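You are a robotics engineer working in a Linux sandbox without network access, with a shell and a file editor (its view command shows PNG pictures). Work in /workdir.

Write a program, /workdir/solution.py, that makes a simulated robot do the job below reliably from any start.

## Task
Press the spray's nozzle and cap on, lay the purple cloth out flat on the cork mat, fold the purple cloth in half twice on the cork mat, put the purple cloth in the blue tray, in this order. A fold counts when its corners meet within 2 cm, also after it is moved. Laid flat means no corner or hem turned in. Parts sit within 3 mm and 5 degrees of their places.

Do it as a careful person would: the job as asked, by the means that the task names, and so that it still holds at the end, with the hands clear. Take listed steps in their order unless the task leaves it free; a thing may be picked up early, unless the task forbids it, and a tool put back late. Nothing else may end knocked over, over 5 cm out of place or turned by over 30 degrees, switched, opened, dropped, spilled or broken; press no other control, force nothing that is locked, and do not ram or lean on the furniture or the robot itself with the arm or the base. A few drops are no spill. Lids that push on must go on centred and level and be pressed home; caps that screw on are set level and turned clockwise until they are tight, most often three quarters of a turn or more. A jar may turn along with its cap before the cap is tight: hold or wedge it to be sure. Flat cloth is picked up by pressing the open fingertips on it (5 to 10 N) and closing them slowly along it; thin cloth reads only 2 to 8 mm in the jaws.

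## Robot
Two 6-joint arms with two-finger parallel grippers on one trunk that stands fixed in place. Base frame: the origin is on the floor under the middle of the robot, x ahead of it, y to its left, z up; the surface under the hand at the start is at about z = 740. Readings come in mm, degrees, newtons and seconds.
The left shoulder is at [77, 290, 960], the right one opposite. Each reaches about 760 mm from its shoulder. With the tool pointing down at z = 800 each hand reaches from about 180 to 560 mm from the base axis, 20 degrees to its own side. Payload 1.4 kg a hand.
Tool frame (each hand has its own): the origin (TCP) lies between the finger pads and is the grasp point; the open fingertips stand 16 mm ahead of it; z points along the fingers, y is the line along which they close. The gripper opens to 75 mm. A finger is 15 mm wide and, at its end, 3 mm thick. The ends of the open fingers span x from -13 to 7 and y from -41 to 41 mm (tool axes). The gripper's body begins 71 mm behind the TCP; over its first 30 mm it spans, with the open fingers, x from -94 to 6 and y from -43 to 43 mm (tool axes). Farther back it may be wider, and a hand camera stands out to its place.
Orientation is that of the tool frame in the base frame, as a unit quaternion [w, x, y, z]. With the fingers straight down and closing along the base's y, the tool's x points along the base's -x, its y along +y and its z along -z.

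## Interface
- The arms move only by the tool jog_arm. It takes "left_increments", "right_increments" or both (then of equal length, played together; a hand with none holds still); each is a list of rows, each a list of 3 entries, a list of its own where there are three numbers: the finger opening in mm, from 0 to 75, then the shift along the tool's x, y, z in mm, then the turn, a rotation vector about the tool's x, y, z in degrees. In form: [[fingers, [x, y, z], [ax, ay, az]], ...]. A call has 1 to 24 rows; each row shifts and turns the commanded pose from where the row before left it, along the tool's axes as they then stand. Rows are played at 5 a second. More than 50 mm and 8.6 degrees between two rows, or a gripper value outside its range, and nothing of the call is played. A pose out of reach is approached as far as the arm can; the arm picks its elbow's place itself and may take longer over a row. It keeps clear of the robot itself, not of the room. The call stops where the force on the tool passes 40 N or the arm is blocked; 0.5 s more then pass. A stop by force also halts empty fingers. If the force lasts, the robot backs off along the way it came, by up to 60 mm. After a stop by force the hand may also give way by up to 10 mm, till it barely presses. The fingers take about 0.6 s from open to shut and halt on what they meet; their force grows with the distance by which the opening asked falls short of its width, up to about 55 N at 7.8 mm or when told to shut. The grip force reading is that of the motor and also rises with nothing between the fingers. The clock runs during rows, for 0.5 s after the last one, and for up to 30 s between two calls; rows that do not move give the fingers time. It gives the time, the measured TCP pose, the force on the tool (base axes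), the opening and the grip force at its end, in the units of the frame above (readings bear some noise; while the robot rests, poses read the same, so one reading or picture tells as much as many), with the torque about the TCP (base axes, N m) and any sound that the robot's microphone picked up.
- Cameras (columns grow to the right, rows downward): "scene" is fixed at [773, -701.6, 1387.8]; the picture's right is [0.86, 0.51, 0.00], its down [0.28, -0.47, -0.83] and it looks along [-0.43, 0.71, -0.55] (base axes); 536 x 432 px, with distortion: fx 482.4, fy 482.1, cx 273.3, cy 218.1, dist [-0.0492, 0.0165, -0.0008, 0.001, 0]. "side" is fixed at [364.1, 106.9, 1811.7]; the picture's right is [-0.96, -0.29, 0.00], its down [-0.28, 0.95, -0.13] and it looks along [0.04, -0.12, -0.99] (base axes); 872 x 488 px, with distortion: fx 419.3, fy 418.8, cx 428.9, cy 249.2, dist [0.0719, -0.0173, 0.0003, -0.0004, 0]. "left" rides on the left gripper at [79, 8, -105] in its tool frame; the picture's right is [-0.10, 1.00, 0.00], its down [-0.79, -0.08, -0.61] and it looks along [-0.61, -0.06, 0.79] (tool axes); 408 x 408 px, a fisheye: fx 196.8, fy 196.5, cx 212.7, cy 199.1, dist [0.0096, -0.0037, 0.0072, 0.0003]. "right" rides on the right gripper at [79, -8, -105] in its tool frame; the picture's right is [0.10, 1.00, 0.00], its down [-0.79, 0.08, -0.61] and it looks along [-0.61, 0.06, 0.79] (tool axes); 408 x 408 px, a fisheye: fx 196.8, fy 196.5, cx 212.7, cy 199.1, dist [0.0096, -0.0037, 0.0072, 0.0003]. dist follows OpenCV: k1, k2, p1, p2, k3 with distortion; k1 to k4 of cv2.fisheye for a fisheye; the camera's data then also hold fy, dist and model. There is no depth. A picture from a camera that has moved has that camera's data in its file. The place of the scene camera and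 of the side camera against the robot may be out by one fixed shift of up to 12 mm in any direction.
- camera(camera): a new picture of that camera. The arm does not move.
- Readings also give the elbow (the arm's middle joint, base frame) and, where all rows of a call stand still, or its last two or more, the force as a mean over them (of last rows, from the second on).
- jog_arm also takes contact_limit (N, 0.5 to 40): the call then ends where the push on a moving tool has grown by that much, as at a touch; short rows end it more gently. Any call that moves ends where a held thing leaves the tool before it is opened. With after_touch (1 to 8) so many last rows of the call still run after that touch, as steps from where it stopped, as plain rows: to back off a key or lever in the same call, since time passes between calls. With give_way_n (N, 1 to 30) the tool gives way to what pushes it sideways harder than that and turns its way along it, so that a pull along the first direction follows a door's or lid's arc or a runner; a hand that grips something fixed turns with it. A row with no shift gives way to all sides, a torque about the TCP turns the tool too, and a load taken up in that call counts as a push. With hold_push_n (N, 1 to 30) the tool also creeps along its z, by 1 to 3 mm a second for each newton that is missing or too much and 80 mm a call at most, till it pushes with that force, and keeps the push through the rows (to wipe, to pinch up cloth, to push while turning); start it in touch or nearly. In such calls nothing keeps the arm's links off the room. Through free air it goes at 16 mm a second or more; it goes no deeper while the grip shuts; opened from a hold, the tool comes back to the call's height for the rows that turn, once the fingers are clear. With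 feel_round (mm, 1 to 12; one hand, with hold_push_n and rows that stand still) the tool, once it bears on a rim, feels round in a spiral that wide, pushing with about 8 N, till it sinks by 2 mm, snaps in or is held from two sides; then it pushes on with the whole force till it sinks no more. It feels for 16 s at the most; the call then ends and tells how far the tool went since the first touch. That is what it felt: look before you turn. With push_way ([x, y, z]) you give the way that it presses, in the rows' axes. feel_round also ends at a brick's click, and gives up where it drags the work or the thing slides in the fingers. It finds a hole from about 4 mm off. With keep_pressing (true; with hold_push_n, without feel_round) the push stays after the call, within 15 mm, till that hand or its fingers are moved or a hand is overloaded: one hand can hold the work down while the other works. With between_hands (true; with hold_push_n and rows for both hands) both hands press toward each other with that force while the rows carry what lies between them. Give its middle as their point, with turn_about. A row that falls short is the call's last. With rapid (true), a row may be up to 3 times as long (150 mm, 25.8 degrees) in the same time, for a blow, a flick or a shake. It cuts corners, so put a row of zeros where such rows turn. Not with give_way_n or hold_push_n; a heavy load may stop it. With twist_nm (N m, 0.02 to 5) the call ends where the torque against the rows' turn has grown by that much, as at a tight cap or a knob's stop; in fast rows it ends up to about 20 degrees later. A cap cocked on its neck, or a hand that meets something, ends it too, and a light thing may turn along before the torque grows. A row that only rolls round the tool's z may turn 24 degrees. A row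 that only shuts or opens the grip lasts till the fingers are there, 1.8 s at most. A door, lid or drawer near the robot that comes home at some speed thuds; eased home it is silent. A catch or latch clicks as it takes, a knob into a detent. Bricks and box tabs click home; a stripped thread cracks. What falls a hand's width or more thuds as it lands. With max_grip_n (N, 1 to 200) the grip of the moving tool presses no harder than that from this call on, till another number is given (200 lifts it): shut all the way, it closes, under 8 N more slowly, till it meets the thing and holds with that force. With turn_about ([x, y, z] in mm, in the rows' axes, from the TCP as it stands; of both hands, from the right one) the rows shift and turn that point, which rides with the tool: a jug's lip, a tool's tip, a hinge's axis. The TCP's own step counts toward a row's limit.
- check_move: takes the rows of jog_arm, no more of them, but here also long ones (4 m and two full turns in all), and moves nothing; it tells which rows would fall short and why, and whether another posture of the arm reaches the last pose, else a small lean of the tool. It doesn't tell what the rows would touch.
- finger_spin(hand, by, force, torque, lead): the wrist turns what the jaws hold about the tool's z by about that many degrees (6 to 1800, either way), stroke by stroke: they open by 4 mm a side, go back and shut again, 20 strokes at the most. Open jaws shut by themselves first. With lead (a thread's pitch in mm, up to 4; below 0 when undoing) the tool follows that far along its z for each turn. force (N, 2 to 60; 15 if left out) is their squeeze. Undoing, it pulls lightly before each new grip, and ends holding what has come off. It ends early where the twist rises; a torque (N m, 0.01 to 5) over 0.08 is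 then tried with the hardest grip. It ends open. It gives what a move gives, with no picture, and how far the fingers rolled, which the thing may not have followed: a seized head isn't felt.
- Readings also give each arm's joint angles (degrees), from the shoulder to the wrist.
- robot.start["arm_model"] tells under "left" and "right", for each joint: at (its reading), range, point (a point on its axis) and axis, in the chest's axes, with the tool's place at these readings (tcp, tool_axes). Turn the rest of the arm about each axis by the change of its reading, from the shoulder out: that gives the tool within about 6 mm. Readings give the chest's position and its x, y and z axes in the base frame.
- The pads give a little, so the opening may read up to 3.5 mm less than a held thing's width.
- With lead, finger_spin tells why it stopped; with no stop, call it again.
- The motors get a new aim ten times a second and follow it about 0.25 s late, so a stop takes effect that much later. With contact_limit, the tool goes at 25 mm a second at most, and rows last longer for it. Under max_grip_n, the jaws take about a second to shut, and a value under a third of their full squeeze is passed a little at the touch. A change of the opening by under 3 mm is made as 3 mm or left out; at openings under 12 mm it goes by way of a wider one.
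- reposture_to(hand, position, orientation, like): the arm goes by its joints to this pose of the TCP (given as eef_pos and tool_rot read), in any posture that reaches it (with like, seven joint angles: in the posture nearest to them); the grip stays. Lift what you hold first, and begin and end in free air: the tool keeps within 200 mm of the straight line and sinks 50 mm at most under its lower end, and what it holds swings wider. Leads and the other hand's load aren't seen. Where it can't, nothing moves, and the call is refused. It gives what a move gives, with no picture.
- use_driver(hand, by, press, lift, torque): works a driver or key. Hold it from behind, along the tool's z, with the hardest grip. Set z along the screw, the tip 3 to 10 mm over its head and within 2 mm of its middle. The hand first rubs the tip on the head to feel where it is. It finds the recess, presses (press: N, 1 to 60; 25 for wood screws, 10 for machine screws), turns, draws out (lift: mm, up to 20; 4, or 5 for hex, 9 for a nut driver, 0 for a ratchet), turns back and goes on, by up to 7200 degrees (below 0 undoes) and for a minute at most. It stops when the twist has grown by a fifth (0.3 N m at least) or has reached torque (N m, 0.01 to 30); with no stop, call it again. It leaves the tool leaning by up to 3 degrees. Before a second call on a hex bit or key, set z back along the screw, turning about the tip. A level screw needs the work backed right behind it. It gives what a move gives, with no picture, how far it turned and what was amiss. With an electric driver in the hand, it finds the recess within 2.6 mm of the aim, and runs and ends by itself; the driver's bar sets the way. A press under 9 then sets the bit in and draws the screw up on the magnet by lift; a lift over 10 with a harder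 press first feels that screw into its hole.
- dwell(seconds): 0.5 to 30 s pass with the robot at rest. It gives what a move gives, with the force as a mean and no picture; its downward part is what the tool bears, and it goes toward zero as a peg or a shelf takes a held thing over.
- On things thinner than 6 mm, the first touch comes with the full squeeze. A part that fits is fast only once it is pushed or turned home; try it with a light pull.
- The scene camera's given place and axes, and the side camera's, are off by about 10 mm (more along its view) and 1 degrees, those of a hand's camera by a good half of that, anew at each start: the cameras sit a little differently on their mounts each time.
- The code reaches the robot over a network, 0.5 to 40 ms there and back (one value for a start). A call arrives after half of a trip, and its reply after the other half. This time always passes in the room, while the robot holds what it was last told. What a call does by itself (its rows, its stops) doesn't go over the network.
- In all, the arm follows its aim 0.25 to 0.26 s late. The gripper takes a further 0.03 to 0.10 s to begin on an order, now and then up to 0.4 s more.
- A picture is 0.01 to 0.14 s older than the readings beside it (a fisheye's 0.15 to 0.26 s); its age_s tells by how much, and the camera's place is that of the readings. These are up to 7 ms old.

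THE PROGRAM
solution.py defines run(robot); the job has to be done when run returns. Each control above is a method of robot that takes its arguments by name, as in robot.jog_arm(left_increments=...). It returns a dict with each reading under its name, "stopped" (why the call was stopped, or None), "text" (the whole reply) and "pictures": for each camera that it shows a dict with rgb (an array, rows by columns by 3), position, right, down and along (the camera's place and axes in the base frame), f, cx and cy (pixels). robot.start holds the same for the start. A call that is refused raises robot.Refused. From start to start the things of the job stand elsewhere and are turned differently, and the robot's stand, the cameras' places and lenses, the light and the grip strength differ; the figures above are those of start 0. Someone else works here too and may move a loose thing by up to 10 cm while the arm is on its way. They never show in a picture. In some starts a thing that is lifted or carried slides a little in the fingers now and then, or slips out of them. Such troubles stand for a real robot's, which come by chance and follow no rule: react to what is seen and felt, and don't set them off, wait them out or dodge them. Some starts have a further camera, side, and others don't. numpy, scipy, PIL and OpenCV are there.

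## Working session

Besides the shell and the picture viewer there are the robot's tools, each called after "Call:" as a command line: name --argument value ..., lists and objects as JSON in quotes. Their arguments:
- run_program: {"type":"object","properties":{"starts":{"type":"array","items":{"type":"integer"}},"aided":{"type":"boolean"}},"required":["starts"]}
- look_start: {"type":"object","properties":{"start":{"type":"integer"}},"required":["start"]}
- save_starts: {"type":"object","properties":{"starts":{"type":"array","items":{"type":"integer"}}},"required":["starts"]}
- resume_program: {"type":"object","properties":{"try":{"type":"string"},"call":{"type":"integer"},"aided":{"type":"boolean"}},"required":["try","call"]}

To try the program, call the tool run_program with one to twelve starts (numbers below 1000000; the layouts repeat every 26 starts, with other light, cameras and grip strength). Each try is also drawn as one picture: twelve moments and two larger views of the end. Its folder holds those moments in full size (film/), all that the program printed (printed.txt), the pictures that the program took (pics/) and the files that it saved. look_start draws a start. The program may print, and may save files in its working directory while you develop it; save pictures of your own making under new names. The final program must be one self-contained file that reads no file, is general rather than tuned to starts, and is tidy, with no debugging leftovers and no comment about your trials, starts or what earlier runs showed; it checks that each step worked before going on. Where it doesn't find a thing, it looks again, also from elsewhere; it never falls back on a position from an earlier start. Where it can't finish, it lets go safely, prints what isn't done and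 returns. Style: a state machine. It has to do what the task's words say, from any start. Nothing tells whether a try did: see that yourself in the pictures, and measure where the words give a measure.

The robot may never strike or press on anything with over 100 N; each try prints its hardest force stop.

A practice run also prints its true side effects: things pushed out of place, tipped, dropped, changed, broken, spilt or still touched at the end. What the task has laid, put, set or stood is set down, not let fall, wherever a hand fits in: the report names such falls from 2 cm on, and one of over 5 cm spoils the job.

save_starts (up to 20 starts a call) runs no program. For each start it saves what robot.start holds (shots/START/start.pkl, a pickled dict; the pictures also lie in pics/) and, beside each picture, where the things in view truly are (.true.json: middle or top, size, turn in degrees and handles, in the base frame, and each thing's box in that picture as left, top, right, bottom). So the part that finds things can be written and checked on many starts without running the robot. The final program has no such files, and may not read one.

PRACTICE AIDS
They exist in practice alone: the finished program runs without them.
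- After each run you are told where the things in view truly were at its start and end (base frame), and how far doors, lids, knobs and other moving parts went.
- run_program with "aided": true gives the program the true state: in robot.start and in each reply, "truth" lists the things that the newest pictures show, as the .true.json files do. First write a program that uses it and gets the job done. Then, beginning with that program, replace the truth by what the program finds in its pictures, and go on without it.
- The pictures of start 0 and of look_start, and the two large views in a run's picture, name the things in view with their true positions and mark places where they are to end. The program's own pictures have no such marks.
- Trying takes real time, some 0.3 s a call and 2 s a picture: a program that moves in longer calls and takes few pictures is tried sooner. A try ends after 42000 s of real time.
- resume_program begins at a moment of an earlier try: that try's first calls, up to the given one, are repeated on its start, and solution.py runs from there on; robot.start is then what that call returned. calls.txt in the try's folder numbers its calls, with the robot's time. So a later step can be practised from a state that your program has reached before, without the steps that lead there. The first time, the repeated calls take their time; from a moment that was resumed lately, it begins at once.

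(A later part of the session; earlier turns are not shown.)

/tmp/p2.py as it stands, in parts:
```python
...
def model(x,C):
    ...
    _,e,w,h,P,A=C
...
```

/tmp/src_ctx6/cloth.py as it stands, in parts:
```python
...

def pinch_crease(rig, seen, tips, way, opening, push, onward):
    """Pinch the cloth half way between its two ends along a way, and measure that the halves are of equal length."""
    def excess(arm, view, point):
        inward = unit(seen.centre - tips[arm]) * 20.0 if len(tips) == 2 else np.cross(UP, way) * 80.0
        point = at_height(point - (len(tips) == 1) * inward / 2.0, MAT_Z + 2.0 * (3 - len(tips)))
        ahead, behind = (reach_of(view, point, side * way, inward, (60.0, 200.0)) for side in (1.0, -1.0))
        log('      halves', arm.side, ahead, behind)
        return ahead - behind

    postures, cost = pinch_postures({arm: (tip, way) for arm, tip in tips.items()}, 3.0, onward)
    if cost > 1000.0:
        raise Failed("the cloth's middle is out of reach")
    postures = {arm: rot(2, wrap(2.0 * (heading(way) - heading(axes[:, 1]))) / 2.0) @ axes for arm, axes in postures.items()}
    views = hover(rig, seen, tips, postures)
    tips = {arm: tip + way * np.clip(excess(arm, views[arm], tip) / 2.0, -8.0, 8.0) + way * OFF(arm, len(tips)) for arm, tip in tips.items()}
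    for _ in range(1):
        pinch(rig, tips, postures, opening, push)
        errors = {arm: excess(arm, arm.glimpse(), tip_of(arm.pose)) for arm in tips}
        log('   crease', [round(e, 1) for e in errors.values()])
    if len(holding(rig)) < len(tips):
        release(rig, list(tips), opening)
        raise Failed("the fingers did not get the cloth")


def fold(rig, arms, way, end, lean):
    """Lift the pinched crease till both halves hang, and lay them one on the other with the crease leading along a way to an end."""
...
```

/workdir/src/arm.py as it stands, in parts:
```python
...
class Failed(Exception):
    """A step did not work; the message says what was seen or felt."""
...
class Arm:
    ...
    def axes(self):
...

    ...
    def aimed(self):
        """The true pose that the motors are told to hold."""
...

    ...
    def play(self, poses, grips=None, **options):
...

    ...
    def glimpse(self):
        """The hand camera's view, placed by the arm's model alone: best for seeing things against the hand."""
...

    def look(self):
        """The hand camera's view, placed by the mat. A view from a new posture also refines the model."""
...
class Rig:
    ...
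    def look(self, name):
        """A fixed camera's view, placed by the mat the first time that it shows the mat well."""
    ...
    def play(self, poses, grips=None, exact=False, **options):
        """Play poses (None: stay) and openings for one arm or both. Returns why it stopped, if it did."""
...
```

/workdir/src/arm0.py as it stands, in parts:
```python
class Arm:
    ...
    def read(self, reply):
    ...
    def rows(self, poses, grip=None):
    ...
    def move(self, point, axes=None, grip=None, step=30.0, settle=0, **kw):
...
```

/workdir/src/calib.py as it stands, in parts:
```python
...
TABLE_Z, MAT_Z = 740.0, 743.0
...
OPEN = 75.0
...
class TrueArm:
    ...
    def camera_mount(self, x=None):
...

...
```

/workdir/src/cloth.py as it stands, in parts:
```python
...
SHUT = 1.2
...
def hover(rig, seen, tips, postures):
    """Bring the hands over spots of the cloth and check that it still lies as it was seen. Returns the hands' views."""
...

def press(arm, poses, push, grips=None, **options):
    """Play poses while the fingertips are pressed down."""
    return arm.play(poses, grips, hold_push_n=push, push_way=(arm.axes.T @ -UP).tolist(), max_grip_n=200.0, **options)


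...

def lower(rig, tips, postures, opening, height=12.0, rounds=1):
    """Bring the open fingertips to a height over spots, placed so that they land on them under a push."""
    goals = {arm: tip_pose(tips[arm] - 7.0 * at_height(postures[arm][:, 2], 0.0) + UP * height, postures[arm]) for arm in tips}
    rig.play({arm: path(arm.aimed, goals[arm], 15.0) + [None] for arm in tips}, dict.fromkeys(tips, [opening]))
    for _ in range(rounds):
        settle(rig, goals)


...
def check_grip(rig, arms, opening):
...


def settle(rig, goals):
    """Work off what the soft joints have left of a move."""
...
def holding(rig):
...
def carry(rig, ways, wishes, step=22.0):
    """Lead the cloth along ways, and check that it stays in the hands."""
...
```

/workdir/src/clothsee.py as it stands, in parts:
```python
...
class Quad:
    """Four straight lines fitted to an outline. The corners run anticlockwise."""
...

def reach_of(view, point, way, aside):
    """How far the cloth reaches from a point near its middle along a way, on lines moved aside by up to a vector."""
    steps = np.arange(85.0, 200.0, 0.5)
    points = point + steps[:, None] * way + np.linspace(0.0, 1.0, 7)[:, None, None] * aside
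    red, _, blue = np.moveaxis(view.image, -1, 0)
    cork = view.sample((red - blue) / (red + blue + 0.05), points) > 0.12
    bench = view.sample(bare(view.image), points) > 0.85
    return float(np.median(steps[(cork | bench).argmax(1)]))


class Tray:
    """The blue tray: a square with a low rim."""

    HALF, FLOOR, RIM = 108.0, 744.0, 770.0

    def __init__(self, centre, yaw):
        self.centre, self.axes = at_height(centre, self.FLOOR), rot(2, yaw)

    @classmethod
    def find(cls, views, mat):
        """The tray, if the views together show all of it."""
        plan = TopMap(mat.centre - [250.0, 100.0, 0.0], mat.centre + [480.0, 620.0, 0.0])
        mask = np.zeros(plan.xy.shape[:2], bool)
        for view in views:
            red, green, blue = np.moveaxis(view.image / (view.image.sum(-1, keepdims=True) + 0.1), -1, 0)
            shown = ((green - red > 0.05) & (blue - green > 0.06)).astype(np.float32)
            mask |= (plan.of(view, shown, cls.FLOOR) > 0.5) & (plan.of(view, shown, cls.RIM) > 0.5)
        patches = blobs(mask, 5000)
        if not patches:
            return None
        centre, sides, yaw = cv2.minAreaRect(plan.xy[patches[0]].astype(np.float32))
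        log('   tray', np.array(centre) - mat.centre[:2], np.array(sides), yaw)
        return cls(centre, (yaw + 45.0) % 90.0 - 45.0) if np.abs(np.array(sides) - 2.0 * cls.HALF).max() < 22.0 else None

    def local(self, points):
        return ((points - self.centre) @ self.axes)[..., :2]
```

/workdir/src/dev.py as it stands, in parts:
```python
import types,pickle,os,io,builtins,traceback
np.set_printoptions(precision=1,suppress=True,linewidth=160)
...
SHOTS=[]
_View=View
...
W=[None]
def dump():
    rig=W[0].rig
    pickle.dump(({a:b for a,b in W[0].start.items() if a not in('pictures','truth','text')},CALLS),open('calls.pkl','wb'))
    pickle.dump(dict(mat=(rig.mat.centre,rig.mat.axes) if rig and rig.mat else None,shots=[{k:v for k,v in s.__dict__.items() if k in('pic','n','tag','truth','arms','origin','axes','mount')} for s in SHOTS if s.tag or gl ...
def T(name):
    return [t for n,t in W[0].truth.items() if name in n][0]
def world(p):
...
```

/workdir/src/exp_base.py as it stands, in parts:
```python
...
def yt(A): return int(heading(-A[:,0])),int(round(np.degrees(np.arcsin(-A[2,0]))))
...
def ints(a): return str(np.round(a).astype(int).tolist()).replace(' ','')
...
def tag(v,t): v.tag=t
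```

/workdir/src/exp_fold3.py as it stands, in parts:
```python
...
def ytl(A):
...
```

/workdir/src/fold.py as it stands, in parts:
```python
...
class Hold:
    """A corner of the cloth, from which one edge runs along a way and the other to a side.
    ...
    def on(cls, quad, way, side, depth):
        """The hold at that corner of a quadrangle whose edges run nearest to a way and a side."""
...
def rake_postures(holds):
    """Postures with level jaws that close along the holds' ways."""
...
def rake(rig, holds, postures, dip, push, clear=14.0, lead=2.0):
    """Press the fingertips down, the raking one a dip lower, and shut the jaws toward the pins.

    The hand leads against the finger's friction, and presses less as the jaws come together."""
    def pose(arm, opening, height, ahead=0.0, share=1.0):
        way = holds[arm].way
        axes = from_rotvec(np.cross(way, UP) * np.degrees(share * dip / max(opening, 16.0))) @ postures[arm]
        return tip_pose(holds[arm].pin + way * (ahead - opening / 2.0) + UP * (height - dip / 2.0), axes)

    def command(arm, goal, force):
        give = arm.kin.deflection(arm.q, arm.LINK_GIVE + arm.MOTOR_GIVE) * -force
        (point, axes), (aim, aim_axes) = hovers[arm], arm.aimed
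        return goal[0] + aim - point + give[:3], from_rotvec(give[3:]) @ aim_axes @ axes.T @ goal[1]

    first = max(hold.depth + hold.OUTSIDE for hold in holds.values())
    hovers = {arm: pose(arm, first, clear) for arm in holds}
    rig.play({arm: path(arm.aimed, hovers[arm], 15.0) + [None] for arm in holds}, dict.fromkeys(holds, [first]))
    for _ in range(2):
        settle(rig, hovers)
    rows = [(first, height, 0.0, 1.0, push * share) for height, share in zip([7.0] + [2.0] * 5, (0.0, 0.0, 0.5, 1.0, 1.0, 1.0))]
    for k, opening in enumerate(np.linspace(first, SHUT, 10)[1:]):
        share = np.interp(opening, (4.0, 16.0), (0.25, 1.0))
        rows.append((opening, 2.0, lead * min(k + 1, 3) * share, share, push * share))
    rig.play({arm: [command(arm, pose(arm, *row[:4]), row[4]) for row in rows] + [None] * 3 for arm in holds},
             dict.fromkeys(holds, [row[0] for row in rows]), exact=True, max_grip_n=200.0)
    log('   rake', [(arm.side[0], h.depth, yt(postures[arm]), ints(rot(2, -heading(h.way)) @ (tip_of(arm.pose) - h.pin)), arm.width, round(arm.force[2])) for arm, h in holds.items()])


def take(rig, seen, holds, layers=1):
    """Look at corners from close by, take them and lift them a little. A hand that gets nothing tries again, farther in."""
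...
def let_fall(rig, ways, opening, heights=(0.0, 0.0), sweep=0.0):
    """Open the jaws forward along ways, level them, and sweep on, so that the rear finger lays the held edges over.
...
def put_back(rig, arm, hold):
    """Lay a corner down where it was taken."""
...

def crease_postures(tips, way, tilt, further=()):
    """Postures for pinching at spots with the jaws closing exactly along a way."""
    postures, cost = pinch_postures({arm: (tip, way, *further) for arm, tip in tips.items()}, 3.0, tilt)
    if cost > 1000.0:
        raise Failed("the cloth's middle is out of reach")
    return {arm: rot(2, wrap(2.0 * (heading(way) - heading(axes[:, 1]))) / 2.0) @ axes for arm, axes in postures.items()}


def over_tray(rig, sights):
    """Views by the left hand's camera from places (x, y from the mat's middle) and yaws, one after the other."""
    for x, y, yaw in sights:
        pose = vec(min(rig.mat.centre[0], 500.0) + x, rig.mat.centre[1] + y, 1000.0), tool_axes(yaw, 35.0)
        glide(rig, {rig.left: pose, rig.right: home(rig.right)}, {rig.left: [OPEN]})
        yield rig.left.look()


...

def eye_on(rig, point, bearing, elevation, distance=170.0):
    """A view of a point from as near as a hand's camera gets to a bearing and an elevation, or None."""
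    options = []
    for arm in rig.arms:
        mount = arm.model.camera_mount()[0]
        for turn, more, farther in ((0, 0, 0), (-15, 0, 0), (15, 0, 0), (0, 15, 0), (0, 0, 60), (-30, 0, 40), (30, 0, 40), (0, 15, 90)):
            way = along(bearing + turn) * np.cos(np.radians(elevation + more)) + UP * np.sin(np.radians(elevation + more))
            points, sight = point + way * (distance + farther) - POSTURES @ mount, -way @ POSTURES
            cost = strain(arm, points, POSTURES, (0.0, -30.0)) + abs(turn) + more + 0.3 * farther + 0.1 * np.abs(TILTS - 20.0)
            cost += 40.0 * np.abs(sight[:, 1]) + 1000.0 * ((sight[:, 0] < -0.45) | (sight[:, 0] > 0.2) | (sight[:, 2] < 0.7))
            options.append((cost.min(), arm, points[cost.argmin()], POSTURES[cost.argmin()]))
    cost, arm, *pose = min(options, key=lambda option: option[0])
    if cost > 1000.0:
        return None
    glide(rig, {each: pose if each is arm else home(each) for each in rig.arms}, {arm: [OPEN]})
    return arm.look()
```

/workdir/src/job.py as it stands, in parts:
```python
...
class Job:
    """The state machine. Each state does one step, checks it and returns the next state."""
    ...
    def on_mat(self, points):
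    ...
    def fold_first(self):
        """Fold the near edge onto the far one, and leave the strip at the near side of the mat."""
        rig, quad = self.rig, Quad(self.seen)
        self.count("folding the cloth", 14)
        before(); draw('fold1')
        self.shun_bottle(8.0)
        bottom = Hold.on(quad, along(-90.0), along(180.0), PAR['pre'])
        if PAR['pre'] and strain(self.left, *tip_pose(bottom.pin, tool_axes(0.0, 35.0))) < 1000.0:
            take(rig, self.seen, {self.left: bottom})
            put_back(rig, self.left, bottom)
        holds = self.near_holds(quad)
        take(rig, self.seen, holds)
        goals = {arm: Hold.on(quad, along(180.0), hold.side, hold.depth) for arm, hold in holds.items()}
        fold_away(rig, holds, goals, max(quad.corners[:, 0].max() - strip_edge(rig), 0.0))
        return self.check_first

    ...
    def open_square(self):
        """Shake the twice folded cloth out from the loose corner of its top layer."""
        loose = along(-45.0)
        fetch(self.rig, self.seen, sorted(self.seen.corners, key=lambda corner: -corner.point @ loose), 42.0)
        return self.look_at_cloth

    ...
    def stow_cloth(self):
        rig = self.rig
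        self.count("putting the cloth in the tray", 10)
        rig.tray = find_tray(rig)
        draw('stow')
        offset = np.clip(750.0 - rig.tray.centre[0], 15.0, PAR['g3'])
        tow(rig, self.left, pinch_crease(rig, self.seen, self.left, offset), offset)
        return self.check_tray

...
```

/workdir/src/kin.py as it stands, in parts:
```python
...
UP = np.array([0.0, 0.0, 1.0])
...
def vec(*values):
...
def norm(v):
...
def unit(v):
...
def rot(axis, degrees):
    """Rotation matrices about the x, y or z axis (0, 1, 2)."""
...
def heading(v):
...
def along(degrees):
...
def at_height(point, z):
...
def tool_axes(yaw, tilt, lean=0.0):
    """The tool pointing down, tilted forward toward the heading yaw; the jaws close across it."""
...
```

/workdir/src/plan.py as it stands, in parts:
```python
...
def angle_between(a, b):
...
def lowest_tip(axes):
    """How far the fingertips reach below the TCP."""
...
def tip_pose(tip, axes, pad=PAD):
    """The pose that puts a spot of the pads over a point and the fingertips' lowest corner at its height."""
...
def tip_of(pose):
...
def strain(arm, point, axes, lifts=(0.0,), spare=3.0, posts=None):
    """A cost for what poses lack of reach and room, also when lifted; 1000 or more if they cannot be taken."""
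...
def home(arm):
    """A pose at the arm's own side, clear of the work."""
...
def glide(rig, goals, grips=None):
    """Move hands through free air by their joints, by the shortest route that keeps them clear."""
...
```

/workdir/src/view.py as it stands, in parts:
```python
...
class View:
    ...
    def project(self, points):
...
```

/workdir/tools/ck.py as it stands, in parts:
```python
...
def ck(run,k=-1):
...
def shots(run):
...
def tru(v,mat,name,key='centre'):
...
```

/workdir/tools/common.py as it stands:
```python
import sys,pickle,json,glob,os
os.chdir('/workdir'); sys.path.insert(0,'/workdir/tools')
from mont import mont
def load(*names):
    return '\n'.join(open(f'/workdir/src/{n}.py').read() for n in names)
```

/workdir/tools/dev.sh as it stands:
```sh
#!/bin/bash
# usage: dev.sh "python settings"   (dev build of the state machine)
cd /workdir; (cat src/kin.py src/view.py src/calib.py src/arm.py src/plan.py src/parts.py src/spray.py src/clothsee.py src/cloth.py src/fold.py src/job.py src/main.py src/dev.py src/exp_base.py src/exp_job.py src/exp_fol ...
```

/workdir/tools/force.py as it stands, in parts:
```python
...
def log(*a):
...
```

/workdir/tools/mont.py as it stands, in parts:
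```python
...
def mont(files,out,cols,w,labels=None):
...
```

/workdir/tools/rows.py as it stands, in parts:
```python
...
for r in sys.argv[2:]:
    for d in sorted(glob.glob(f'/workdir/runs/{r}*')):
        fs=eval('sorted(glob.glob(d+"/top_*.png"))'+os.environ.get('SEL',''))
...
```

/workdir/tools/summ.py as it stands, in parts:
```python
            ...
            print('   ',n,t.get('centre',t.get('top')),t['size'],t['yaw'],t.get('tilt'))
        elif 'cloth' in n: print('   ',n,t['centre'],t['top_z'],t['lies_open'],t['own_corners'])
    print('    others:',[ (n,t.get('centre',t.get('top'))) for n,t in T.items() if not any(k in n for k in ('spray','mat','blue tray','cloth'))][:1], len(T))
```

```bash
cd /workdir && head -20 src/kin.py && python3 - <<'E'
import re
p='src/cloth.py'; s=open(p).read()
a=s.index('def press(arm'); b=s.index('def lower(')
s=s[:a]+'''def slip_row(stopped):
    """The row in which a call ended because cloth slid off a pad, or 0. While the jaws close, that does no harm."""
    match = re.search(r"row (\\d+).*left the tool", stopped or "")
    return int(match[1]) if match else 0


def stroke(rig, shifts, openings, push):
    """Hand by hand, press the fingertips down and move the fingers from one opening to another while the hand shifts."""
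    for arm, shift in shifts.items():
        shares, row = np.r_[np.zeros(9), np.linspace(0.0, 1.0, 8), 1.0], 1
        while 0 < row < len(shares):
            shares = shares[row - 1:]
            poses = [(arm.aimed[0] + shift * (share - shares[0]), arm.aimed[1]) for share in shares[1:]]
            row = slip_row(arm.play(poses, np.interp(shares[1:], (0.0, 1.0), openings),
                                    hold_push_n=push, push_way=(arm.axes.T @ -UP).tolist(), max_grip_n=200.0))


'''+s[b:]
open(p,'w').write(s)

p='src/fold.py'; s=open(p).read()
s=s.replace('''    rig.play({arm: [command(arm, pose(arm, *row[:4]), row[4]) for row in rows] + [None] * 3 for arm in holds},
             dict.fromkeys(holds, [row[0] for row in rows]), exact=True, max_grip_n=200.0)
''','''    rows += rows[-1:] * 3
    poses, done = {arm: [command(arm, pose(arm, *row[:4]), row[4]) for row in rows] for arm in holds}, 0
    while done < len(rows):
        done += slip_row(rig.play({arm: poses[arm][done:] for arm in holds}, dict.fromkeys(holds, [row[0] for row in rows[done:]]),
                                  exact=True, max_grip_n=200.0)) or len(rows)
''')
a=s.index('def crease_postures'); b=s.index('def over_tray')
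s=s[:a]+s[b:]
a=s.index('def pinch_crease'); b=s.index('def eye_on')
eye=s[b:]
s=s[:a]+'''def take_apex(rig, seen, arm):
    """Take the twice folded cloth by the corner where its creases meet. Returns the way that this corner points."""
    corner, inside, outside = Hold.on(Quad(seen), along(0.0), along(-90.0), 0.0), 24.0, 16.0
    way = -unit(corner.way + corner.side)
    apex = seen.points[(seen.points @ way).argmax()]
    _, postures, cost = rake_postures({arm: Hold(apex, -way, np.zeros(3), inside)})
    if cost > 1000.0:
        raise Failed("the folded cloth is out of reach")
    tips = {arm: apex - way * (inside - outside) / 2.0}
    hover(rig, seen, tips, postures)
    lower(rig, tips, postures, inside + outside, 26.0, 2)
    stack('before', arm)
    stroke(rig, {arm: -way * ((inside + outside) / 2.0 + PAR['lead3'])}, (inside + outside, SHUT), 8.0)
    check_grip(rig, [arm], inside + outside)
    stack('rake', arm)
    return way


def tow(rig, arm, way):
    """Draw the folded cloth by its apex over the tray's rim, and lay it down inside.

    It trails in line with its diagonal, so that no layer is pulled askew. The hand turns with it."""
    lane = np.degrees(np.arccos(np.clip((745.0 - rig.tray.centre[0]) / 80.0, 0.14, 0.53)))
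    start, end = at_height(tip_of(arm.aimed), MAT_Z), at_height(rig.tray.centre, MAT_Z) + along(lane) * 80.0
    rim, t = end - along(lane) * 200.0, np.linspace(0.0, 1.0, 60)[:, None]
    guides = start + along(heading(way) - 40.0) * 110.0, rim - along(lane - 25.0) * 80.0
    track = (1 - t) ** 3 * start + 3 * t * (1 - t) ** 2 * guides[0] + 3 * t ** 2 * (1 - t) * guides[1] + t ** 3 * rim
    track = np.vstack([track, rim + (end - rim) * t[1:]])
    steps, turns = np.diff(track, axis=0), [heading(way)]
    for step in steps:
        turns.append(turns[-1] + np.degrees(np.cross(along(turns[-1]), step)[2] / 125.0))
    to_go = np.r_[np.cumsum(norm(steps)[::-1])[::-1], 0.0]
    marks = np.r_[np.linspace(to_go[0], 200.0, 9)[1:], 150.0, 100.0, 58.0, 22.0, 0.0]
    picks = np.abs(to_go[:, None] - marks).argmin(0)
    heights = np.interp(marks, [0.0, 22.0, 58.0, 110.0, 270.0, 380.0], [14.0, 30.0, 46.0, 56.0, 56.0, 22.0])
    heights = np.minimum(heights, 22.0 + 0.4 * (to_go[0] - marks))
    points = [at_height(track[k], MAT_Z + height) for k, height in zip(picks, heights)]
    wishes = [tool_axes(turns[k] - 90.0, np.clip((norm((point - arm.kin.base)[:2]) - 470.0) / 4.2, 12.0, 52.0))
              for point, k in zip(points, picks)]
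    log('   turns', ints(lane), ints(np.array(turns)[picks]), ints(points))
    for part in (slice(0, 5), slice(5, 10), slice(10, 13)):
        carry(rig, {arm: points[part]}, {arm: wishes[part]}, 14.0)
        stack('tow', arm, wishes[part][-1])
    let_fall(rig, {arm: along(lane)}, *PAR['fall3'])
    stack('free', arm)
'''
open(p,'w').write(s)

p='src/job.py'; s=open(p).read()
s=s.replace('''        offset = np.clip(750.0 - rig.tray.centre[0], 15.0, PAR['g3'])
        tow(rig, self.left, pinch_crease(rig, self.seen, self.left, offset), offset)
''','''        way = take_apex(rig, self.seen, self.left)
        self.recheck = self.look_at_cloth
        tow(rig, self.left, way)
''')
s=s.replace('''        bottom = Hold.on(quad, along(-90.0), along(180.0), PAR['pre'])
        if PAR['pre'] and strain(self.left, *tip_pose(bottom.pin, tool_axes(0.0, 35.0))) < 1000.0:
            take(rig, self.seen, {self.left: bottom})
            put_back(rig, self.left, bottom)
''','')
s=s.replace('''        loose = along(-45.0)
''','''        loose = along(-45.0 if self.on_mat(self.seen.centre) else -110.0)
''')
open(p,'w').write(s)

p='src/exp_fold3.py'; s=open(p).read()
s+=eye+'''
def stack(tag,arm,wish=None):
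    miss='' if wish is None else int(angle_between(arm.axes,wish))
    if MATTRUE[0] is None: return log('   ',tag,ytl(arm.axes),miss)
    W[0].rig.look('scene').tag=tag; C=tc(); (a,b),(c,d)=LAST['prs']; C=C[[a,b,d,c]]
    R=rot(2,-45.-heading(C.mean(0)-tw('cloth')))
    log('   ',tag,f'w{arm.width}',ytl(arm.axes),miss,'turn',int(heading(C.mean(0)-tw('cloth'))+45),'DAB-C',*[ints(R@(p-C[3])) for p in C[:3]],'max',int(norm(C[:,None]-C).max()))
PAR.update(lead3=3.,fall3=(16.,(0.,5.)))
'''
open(p,'w').write(s)
p='src/clothsee.py'; s=open(p).read()
a=s.index('def reach_of'); b=s.index('class Tray'); open(p,'w').write(s[:a]+s[b:])
E
grep -n "press(" src/{cloth,fold,job,spray}.py
```

```text
import time

import cv2
import numpy as np
from scipy import ndimage
from scipy.optimize import least_squares
from scipy.spatial.transform import Rotation

# ---------------------------------------------------------------- geometry

UP = np.array([0.0, 0.0, 1.0])
TOOL_DOWN = np.diag([-1.0, 1.0, -1.0])


def vec(*values):
    return np.array(values, float)


def norm(v):
    return np.linalg.norm(v, axis=-1)
```

```bash
cd /workdir && sed -i 's/^import time$/import re\nimport time/' src/kin.py && grep -n "time\." src/{kin,view,calib,arm,plan,parts,spray,clothsee,cloth,fold,job}.py | head -5; python3 - <<'E'
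p='src/cloth.py'; s=open(p).read()
a=s.index('        shares, row = np.r_'); b=s.index('def lower(')
s=s[:a]+'''        shares = np.r_[np.zeros(9), np.linspace(0.0, 1.0, 8), 1.0]
        while len(shares) > 1:
            point, axes = arm.aimed
            poses = [(point + shift * (share - shares[0]), axes) if share > last else None for last, share in zip(shares, shares[1:])]
            stopped = arm.play(poses, np.interp(shares[1:], (0.0, 1.0), openings),
                               hold_push_n=push, push_way=(arm.axes.T @ -UP).tolist(), max_grip_n=200.0)
            shares = shares[slip_row(stopped) or len(shares):]


'''+s[b:]
open(p,'w').write(s)
E
cat >> src/exp_fold3.py <<'E'

LYAW,LTILT=(g.ravel() for g in np.meshgrid(np.arange(-30.,31.,10.),np.arange(50.,76.,5.)))
def low_plan(rig, point, bearings, height=27.):
    options=[]
    for arm in rig.arms:
        if arm in holding(rig): continue
        mount=arm.model.camera_mount()[0]
        for bearing in bearings:
            for turn in (0,-12,12,-24,24):
                for distance,more in ((95.,0.),(130.,0.),(170.,8.),(210.,20.)):
                    axes=tool_axes(bearing+turn+LYAW,LTILT)
                    points=at_height(point,MAT_Z+height+more)-along(bearing+turn)*distance-axes@mount
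                    cost=strain(arm,points,axes,(0.,60.,120.))+2*abs(turn)+0.3*distance+0.3*np.abs(LYAW)+1000.*(points[:,2]-lowest_tip(axes)<MAT_Z+32.)
                    options.append((cost.min(),arm,points[cost.argmin()],axes[cost.argmin()],bearing+turn,distance))
    return min(options,key=lambda o:o[0])
def low_view(rig, point, bearings):
    cost,arm,p,A,b,d=low_plan(rig,point,bearings)
    log('   low',ints(bearings),round(cost),arm.side,yt(A),b,d)
    if cost>1000: return None
    glide(rig,{each:(p+UP*120.,A) if each is arm else home(each) for each in rig.arms if each not in holding(rig)},{arm:[OPEN]})
    arm.move(p+UP*12.,A,20.); settle(rig,{arm:(p,A)})
    v=arm.glimpse(); arm.move(p+UP*120.,A)
    return v
E
cat > src/exp_low.py <<'E'
def lowtest(self):
    rig=self.rig; q=Quad(self.seen); p=q.corners[(q.corners@vec(1,-1,0)).argmax()]
    for b in ((45.,225.),(85.,),(0.,)):
        v=low_view(rig,p,b)
        if v is not None: v.tag='low'; v.mount=(q.corners,p)
    return self.stow_cloth
Job.lowtest=lowtest
E
EXTRA=src/exp_low.py tools/dev.sh "NOSPRAY=1;TMAX=900;FORCE='lowtest';STOP=('finish','look_at_cloth','open_square');NOREC=1;HANDS=1" && tools/py tools/force.py 0,2,9,3,18,20 lowtest,stow_cloth quarter 2>&1 | cut -c1-250 | head -120
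```

```text
===== 0 [438. -20. 743.]
   low [45,225] 37 right (45, 65) 45.0 95.0
   low [85] 40 right (95, 65) 85.0 95.0
   low [0] 37 right (0, 65) 0.0 95.0
>> lowtest -> stow_cloth cpu 1.0
    before (44, 12, 0) 
    rake (44, 12, 0) 
   turns 58 [120,102,85,70,58,48,42,38,44,49,52,53,54] [[308,25,765],[334,63,765],[369,93,765],[409,120,765],[447,140,778],[490,162,792],[530,182,799],[569,203,799],[596,246,799],[623,289,797],[645,324,789],[665,356,773],[675,373,757]]
    tow (-31, 12, 0) 0
    tow (-44, 30, 7) 9
    tow (-31, 27, 19) 24
    free (-31, 27, 19) 
>> stow_cloth -> check_tray cpu 3.2
===== 2 [388. -20. 743.]
   low [45,225] 39 right (45, 65) 45.0 95.0
   low [85] 37 right (85, 65) 85.0 95.0
   low [0] 37 right (0, 65) 0.0 95.0
>> lowtest -> stow_cloth cpu 1.0
    before (45, 13, 0) 
    rake (45, 13, 0) 
   turns 58 [121,107,93,80,67,58,50,45,49,52,54,55,55] [[306,22,765],[323,56,765],[348,88,765],[379,116,770],[414,141,782],[449,164,795],[483,184,799],[519,206,799],[546,249,799],[573,292,797],[595,327,789],[615,359,773],[625,376,757]]
    tow (-22, 12, 0) 0
    tow (-37, 12, 0) 0
    tow (-37, 18, 8) 9
    free (-37, 18, 8) 
>> stow_cloth -> check_tray cpu 3.1
===== 9 [538. -70. 743.]
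   low [45,225] 37 right (45, 65) 45.0 95.0
   low [85] 37 right (85, 65) 85.0 95.0
   low [0] 37 right (0, 65) 0.0 95.0
>> lowtest -> stow_cloth cpu 1.0
    before (44, 12, 0) 
    rake (44, 12, 0) 
   turns 80 [117,96,75,59,47,39,34,35,49,59,65,69,71] [[405,-23,765],[443,10,765],[489,35,765],[534,54,765],[581,71,774],[625,88,790],[670,108,799],[711,139,799],[720,189,799],[728,236,797],[735,279,789],[742,316,773],[745,336,757]]
    tow (-43, 24, 0) 0
    tow (-38, 56, 5) 10
    tow (-43, 35, 28) 30
    free (-43, 35, 28) 
>> stow_cloth -> check_tray cpu 3.1
===== 3 [488. -20. 743.]
   low [45,225] 38 right (45, 65) 45.0 95.0
   low [85] 38 right (85, 65) 85.0 95.0
   low [0] 37 left (0, 75) 0.0 95.0
>> lowtest -> stow_cloth cpu 0.9
    before (44, 13, 0) 
    rake (44, 13, 0) 
   turns 58 [118,102,84,68,57,47,40,37,44,49,51,53,54] [[352,27,765],[377,60,765],[413,91,765],[455,118,765],[494,139,777],[539,161,792],[579,181,799],[619,203,799],[646,246,799],[673,289,797],[695,323,789],[715,355,773],[725,372,757]]
    tow (-33, 12, 0) 0
    tow (-46, 41, 7) 10
    tow (-42, 31, 28) 33
    free (-42, 31, 28) 
>> stow_cloth -> check_tray cpu 3.0
===== 18 [438.  30. 743.]
   low [45,225] 37 right (45, 65) 45.0 95.0
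   low [85] 37 right (85, 65) 85.0 95.0
   low [0] 37 right (0, 65) 0.0 95.0
>> lowtest -> stow_cloth cpu 0.9
    before (45, 12, 0) 
    rake (45, 12, 0) 
   turns 58 [120,102,85,70,59,49,43,39,45,50,52,54,54] [[310,53,765],[336,94,765],[370,127,765],[410,157,765],[448,181,777],[491,206,792],[531,228,799],[570,251,799],[597,294,799],[624,337,797],[645,371,789],[665,403,773],[676,420,757]]
    tow (-31, 12, 0) 0
    tow (-43, 30, 6) 9
    tow (-32, 28, 19) 24
    free (-32, 28, 19) 
>> stow_cloth -> check_tray cpu 2.9
===== 20 [438.  30. 743.]
   low [45,225] 40 right (45, 65) 45.0 95.0
   low [85] 40 right (85, 65) 85.0 95.0
   low [0] 37 left (0, 65) 0.0 95.0
>> lowtest -> stow_cloth cpu 0.9
    before (44, 12, 0) 
    rake (44, 12, 0) 
   turns 58 [120,102,85,70,59,51,43,39,46,50,52,54,54] [[308,52,765],[334,93,765],[368,127,765],[409,158,765],[446,183,777],[483,205,791],[529,231,799],[568,254,799],[595,297,799],[622,340,797],[644,375,789],[664,407,773],[674,424,757]]
    tow (-31, 12, 0) 0
    tow (-43, 30, 6) 9
    tow (-32, 28, 19) 24
    free (-32, 28, 19) 
>> stow_cloth -> check_tray cpu 3.0
```

```bash
cd /workdir && cat tools/ck.py; grep -l "shots.pkl" tools/* /tmp/*.py | tr '\n' ' '; cat tools/hs.py; cat /tmp/s.py; cat tools/tw.sh; ls -la runs/111_start0 | head -20
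```

```text
from common import *
import os
_cwd=os.getcwd(); os.chdir('/tmp'); exec(open('/workdir/solution.py').read()); os.chdir(_cwd)
def log(*a): print(*[np.round(x,2) if isinstance(x,float) else x for x in a])
def ck(run,k=-1):
    fs=sorted(glob.glob(f'/workdir/runs/{run}/ck_*.pkl'),key=lambda f:float(f.split('ck_')[1][:-4]))
    s,n,MATTRUE[0],tr=pickle.load(open(fs[k],'rb')); rig,extra=_dec(s,{}); return rig,extra
def shots(run):
    d=pickle.load(open(glob.glob(f'/workdir/runs/{run}')[0]+'/shots.pkl','rb'));out=[]
    for s in d['shots']:
        v=_View(s['pic']);v.__dict__.update(s);v.bgr=np.ascontiguousarray(s['pic']['rgb'][...,::-1]);out.append(v)
    mat=Mat(d['mat'][0],0);mat.axes=d['mat'][1]
    return out,mat
def tru(v,mat,name,key='centre'):
    t=[t for n,t in v.truth.items() if name in n][0]
    return mat.centre+(np.array(t[key],float)-v.truth['cork mat']['top'])@mat.axes.T
def over(v,part,col,im,k=3):
    for p in v.project(part.contour(v)[0]): cv2.circle(im,tuple(np.int32((p+.5)*k)),1,col,-1)
def crop(v,parts,half=70,k=3):
    im=cv2.resize(v.bgr,None,fx=k,fy=k,interpolation=cv2.INTER_CUBIC)
    for p,c in zip(parts,[(0,0,255),(0,255,0),(255,0,0)]): over(v,p,c,im,k)
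    u,w=np.int32(v.project(parts[0].centre)*k); im=cv2.copyMakeBorder(im,*[half*k]*4,0)
    return im[w:w+2*half*k,u:u+2*half*k].copy()
tools/ck.py tools/crop.py tools/last.py tools/shots.py exec(open('/workdir/tools/ck.py').read())
import re
ims=[];lab=[]
for r in sys.argv[2:]:
    S,mat=shots(r)
    for v in S:
        if v.tag and re.search(sys.argv[1],v.tag) and v.fisheye:
            ims.append(cv2.resize(v.bgr[110:290,110:310],None,fx=3,fy=3,interpolation=cv2.INTER_CUBIC)); lab.append(f'{r[-7:]} {v.n} {v.tag}')
mont(ims,'view/a.png',4,480,lab)
exec(open('/workdir/tools/ck.py').read())
import re
ims=[];lab=[]
for r in sys.argv[2:]:
    S,mat=shots(r); k=0
    for v in S:
        if v.tag and re.search(sys.argv[1],v.tag) and not v.fisheye and k<6:
            m=purple(v.image)>.5; b=blobs(m,100)
            if not b: continue
            ys,xs=np.nonzero(b[0]); u,w=int(xs.mean()),int(ys.mean()); h=60
            ims.append(cv2.resize(cv2.copyMakeBorder(v.bgr,h,h,h,h,0)[w:w+2*h,u:u+2*h],None,fx=4,fy=4,interpolation=cv2.INTER_CUBIC)); lab.append(f'{r[-7:]} {v.n} {v.tag}'); k+=1
mont(ims,'view/a.png',6,320,lab)
#!/bin/bash
cd /workdir; for r in "$@"; do for d in runs/${r}_*; do echo $d; cut -c1-150 $d/dev.txt | grep -v -E "STATE|END|hover" | head -${N:-16}; done; done; date
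total 6856
drwxr-xr-x   4 agent agent    4096 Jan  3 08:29 .
drwxr-xr-x 207 agent agent   12288 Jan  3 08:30 ..
-rw-r--r--   1 agent agent   30522 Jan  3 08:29 calls.pkl
-rw-r--r--   1 agent agent    4893 Jan  1  1970 calls.txt
-rw-r--r--   1 agent agent    1014 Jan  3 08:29 dev.txt
drwxr-xr-x   2 agent agent    4096 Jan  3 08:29 film
-rw-r--r--   1 agent agent 1227921 Jan  1  1970 film.png
drwxr-xr-x   2 agent agent    4096 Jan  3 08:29 pics
-rw-r--r--   1 agent agent       0 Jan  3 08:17 printed.txt
-rw-r--r--   1 agent agent 5582282 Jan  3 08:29 shots.pkl
-rw-r--r--   1 agent agent  138105 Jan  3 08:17 solution.py
```

```bash
cd /workdir && python3 - <<'E'
p='src/dev.py'; s=open(p).read()
s=s.replace('''def dump():
    rig=W[0].rig
''','''def dump():
    rig=W[0].rig
    for s in SHOTS:
        if hasattr(s,'pic') and s.pic['rgb'].ndim==3:
            s.pic=dict(s.pic,rgb=cv2.imencode('.png' if s.fisheye and not s.tag.startswith(('corner','survey_look')) else '.jpg',np.ascontiguousarray(s.pic['rgb'][...,::-1]))[1].ravel())
''')
open(p,'w').write(s)
p='tools/ck.py'; s=open(p).read()
s=s.replace('''        v=_View(s['pic']);''','''        if s['pic']['rgb'].ndim==1: s['pic']['rgb']=cv2.imdecode(s['pic']['rgb'],1)[...,::-1]
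        v=_View(s['pic']);''')
open(p,'w').write(s)
E
sed -i '/^import time$/d' src/kin.py; sed -i 's/^import types,pickle/import time,types,pickle/' src/dev.py
EXTRA=src/exp_low.py tools/dev.sh "NOSPRAY=1;TMAX=900;FORCE='lowtest';STOP=('finish','look_at_cloth','open_square');NOREC=1;HANDS=1" && tools/py tools/force.py 0 lowtest,stow_cloth quarter 2>&1 | tail -1
```

```text
>> stow_cloth -> check_tray cpu 4.0
```

Call:
resume_program --try "100_start0" --call 230 --aided true

```text
start 0: the program ran to its end; ended at 386 s after 54 calls; force stops 0; side effects: none; picture: runs/113_start0/film.png
truly, at the start (base frame, mm): screen spray bottle middle [486.0, -245.0, 797.0], turned -74.0 degrees; black spray nozzle middle [389.0, -268.0, 748.0], turned 77.0 degrees; teal spray cap middle [341.0, -250.0, 753.0], turned 71.0 degrees; purple cloth middle [371.0, 322.0, 759.0], its own corners [[451.0, 321.0, 743.0], [423.0, 248.0, 741.0], [302.0, 335.0, 741.0], [381.0, 419.0, 741.0]], 24% lying open; cork mat top [438.0, -20.0, 743.0], turned -90.0 degrees; blue tray top [633.0, 310.0, 744.0], turned -90.0 degrees; new display middle [391.0, -406.0, 755.0], turned -90.0 degrees; cracked display middle [458.0, -557.0, 775.0], turned -90.0 degrees; blue keypad cover middle [458.0, -583.0, 777.0], turned -90.0 degrees; small parts board middle [463.0, -406.0, 746.0], turned -90.0 degrees; red scrap tray middle [463.0, -751.0, 752.0], turned -90.0 degrees
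truly, at the end (base frame, mm): screen spray bottle middle [486.0, -245.0, 797.0], turned -74.0 degrees; black spray nozzle middle [389.0, -268.0, 748.0], turned 77.0 degrees; teal spray cap middle [341.0, -250.0, 753.0], turned 71.0 degrees; purple cloth middle [665.0, 308.0, 756.0], its own corners [[619.0, 254.0, 745.0], [597.0, 235.0, 748.0], [594.0, 231.0, 747.0], [634.0, 222.0, 754.0]], 22% lying open; cork mat top [438.0, -20.0, 743.0], turned -90.0 degrees; blue tray top [633.0, 310.0, 744.0], turned -90.0 degrees; blue tray middle [633.0, 310.0, 755.0], turned -90.0 degrees; new display middle [391.0, -406.0, 755.0], turned -90.0 degrees; small parts board middle [463.0, -406.0, 746.0], turned -90.0 degrees; cracked display middle [458.0, -557.0, 775.0], turned -90.0 degrees; blue keypad cover middle [458.0, -583.0, 777.0], turned -90.0 degrees
```

```bash
cd /workdir && N=30 tools/tw.sh 113; cat > tools/lo.py <<'E'
exec(open('/workdir/tools/ck.py').read())
import re
ims=[];lab=[]
K=int(os.environ.get('K',4))
for r in sys.argv[2:]:
  for d in sorted(glob.glob(f'/workdir/runs/{r}')):
    S,mat=shots(d.split('/')[-1])
    for v in S:
        if v.tag and re.search(sys.argv[1],v.tag) and v.fisheye:
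            C=tru(v,mat,'cloth','own_corners'); p=v.mount[1]; C=C[norm(C-p)<90]
            u,w=np.int32(v.project(p+UP*6)); h,g=80,45
            im=cv2.resize(cv2.copyMakeBorder(v.bgr,g,g,h,h,0)[w:w+2*g,u:u+2*h],None,fx=K,fy=K,interpolation=cv2.INTER_CUBIC)
            if not os.environ.get('RAW'):
                for c in v.project(C): cv2.circle(im,tuple(np.int32((c-[u-h,w-g]+.5)*K).tolist()),2,(0,0,255),-1)
            ims.append(im[::-1,::-1].copy()); lab.append(f'{d.split("/")[-1].replace("_start","/")} {v.n} b{heading(p-v.origin):.0f} m{norm(C[:,None]-C).max():.0f}')
sel=eval('list(range(len(ims)))'+os.environ.get('SEL',''))
mont([ims[i] for i in sel],'view/a.png',int(os.environ.get('COLS',3)),160*K,[lab[i] for i in sel])
E
tools/py tools/lo.py low 113_start0
```

```text
runs/113_start0
[235]    low [45,225] 41 right (25, 75) 45.0 95.0
[241]    low [85] 80 right (83, 65) 73.0 95.0
[247]    low [0] 35 right (0, 75) 0.0 95.0
[258]    tray [195.5 331. ] [219. 220.] 0.0
[266]     before w39.5 (-126, 12, 0)  turn 8 DAB-C [7,2,7] [9,-10,0] [11,-2,0] max 14
[268]     rake w7.8 (-125, 12, -1)  turn 10 DAB-C [9,6,8] [11,-8,0] [11,-2,0] max 15
[268]    turns 58 [129,112,94,78,66,55,47,42,47,51,53,54,55] [[331,23,765],[352,62,765],[382,95,765],[420,124,765],[455,148,779],[497,172,793],[536,19
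[271]     tow w3.0 (-23, 14, -1) 2 turn -13 DAB-C [23,40,4] [21,11,0] [17,9,0] max 46
[273]     tow w3.0 (-38, 24, 0) 0 turn -74 DAB-C [-17,23,5] [17,34,4] [-1,-3,-2] max 41
[275]     tow w3.0 (-33, 31, 18) 23 turn -80 DAB-C [-15,24,-4] [18,35,5] [2,-3,-1] max 41
[278]     free w16.3 (-32, 30, 18)  turn -81 DAB-C [-16,25,-3] [18,35,6] [4,-4,-1] max 41
[284]    QUAD tray area 0.24 sides [156.9 170.8 187.4 100.8] gaps [14.   7.8 11.5  9.5] wob 16.2
[284]    TRUE tray 0.22 top 785.0 sides [29.  5. 42. 36.] z [ 2.  5.  4. 11.]
[284]    MISS2 tray max 41 first ['[-15,32,-9]', '[3,4,1]'] second ['[-22,-19,3]', '[-40,9,-7]']
[284] PRINT the cloth does not lie folded in the tray: laying it out again
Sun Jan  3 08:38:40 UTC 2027
```

View /workdir/view/a.png

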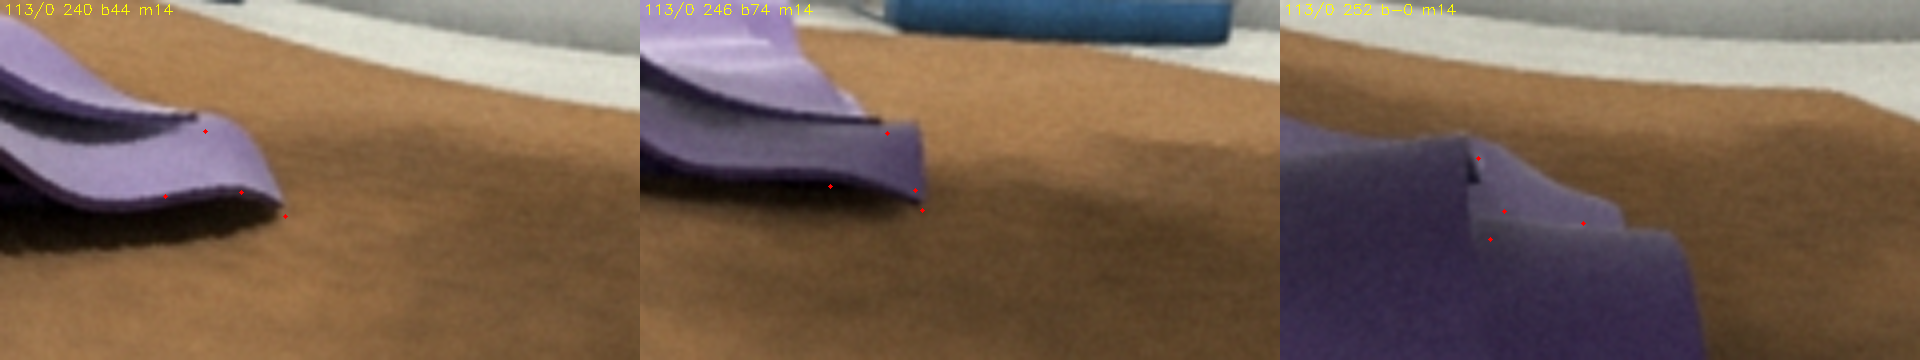

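```bash
cd /workdir && ls runs/100_start1/ | tr '\n' ' '; cat > /tmp/m.py <<'E'
from common import *
fs=['100_start0/top_0229','100_start1/top_0464','100_start3/top_0287','100_start9/top_0333','100_start13/top_0306','100_start6/top_0400','100_start18/top_0412','113_start0/top_0284']
ims=[cv2.imread(f'/workdir/runs/{f}.png') for f in fs]
ims=[cv2.resize(i[100:340,120:360],None,fx=2,fy=2,interpolation=cv2.INTER_CUBIC) for i in ims if i is not None]
mont(ims,'view/a.png',4,480,fs)
E
tools/py /tmp/m.py
```

```text
calls.pkl calls.txt ck_552.7.pkl ck_606.3.pkl dev.txt film.png printed.txt solution.py top_0059.png top_0076.png top_0119.png top_0155.png top_0190.png top_0222.png top_0253.png top_0288.png top_0329.png top_0362.png top_0405.png top_0464.png top_0486.png Traceback (most recent call last):
  File "/tmp/m.py", line 3, in <module>
    ims=[cv2.imread(f'/workdir/runs/{f}.png') for f in fs]
         ^^^
NameError: name 'cv2' is not defined
```

View /workdir/view/a.png

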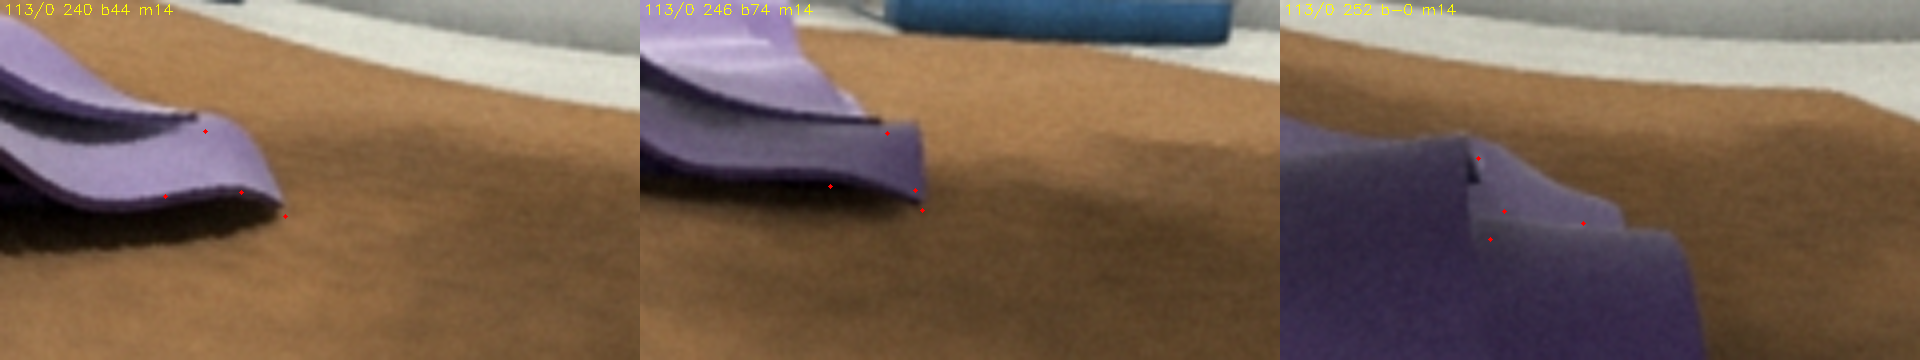

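```bash
cd /workdir && sed -i '1a import cv2' /tmp/m.py && sed -i "s/4,480,fs/4,400,fs/" /tmp/m.py && tools/py /tmp/m.py
```

```text
(no output)
```

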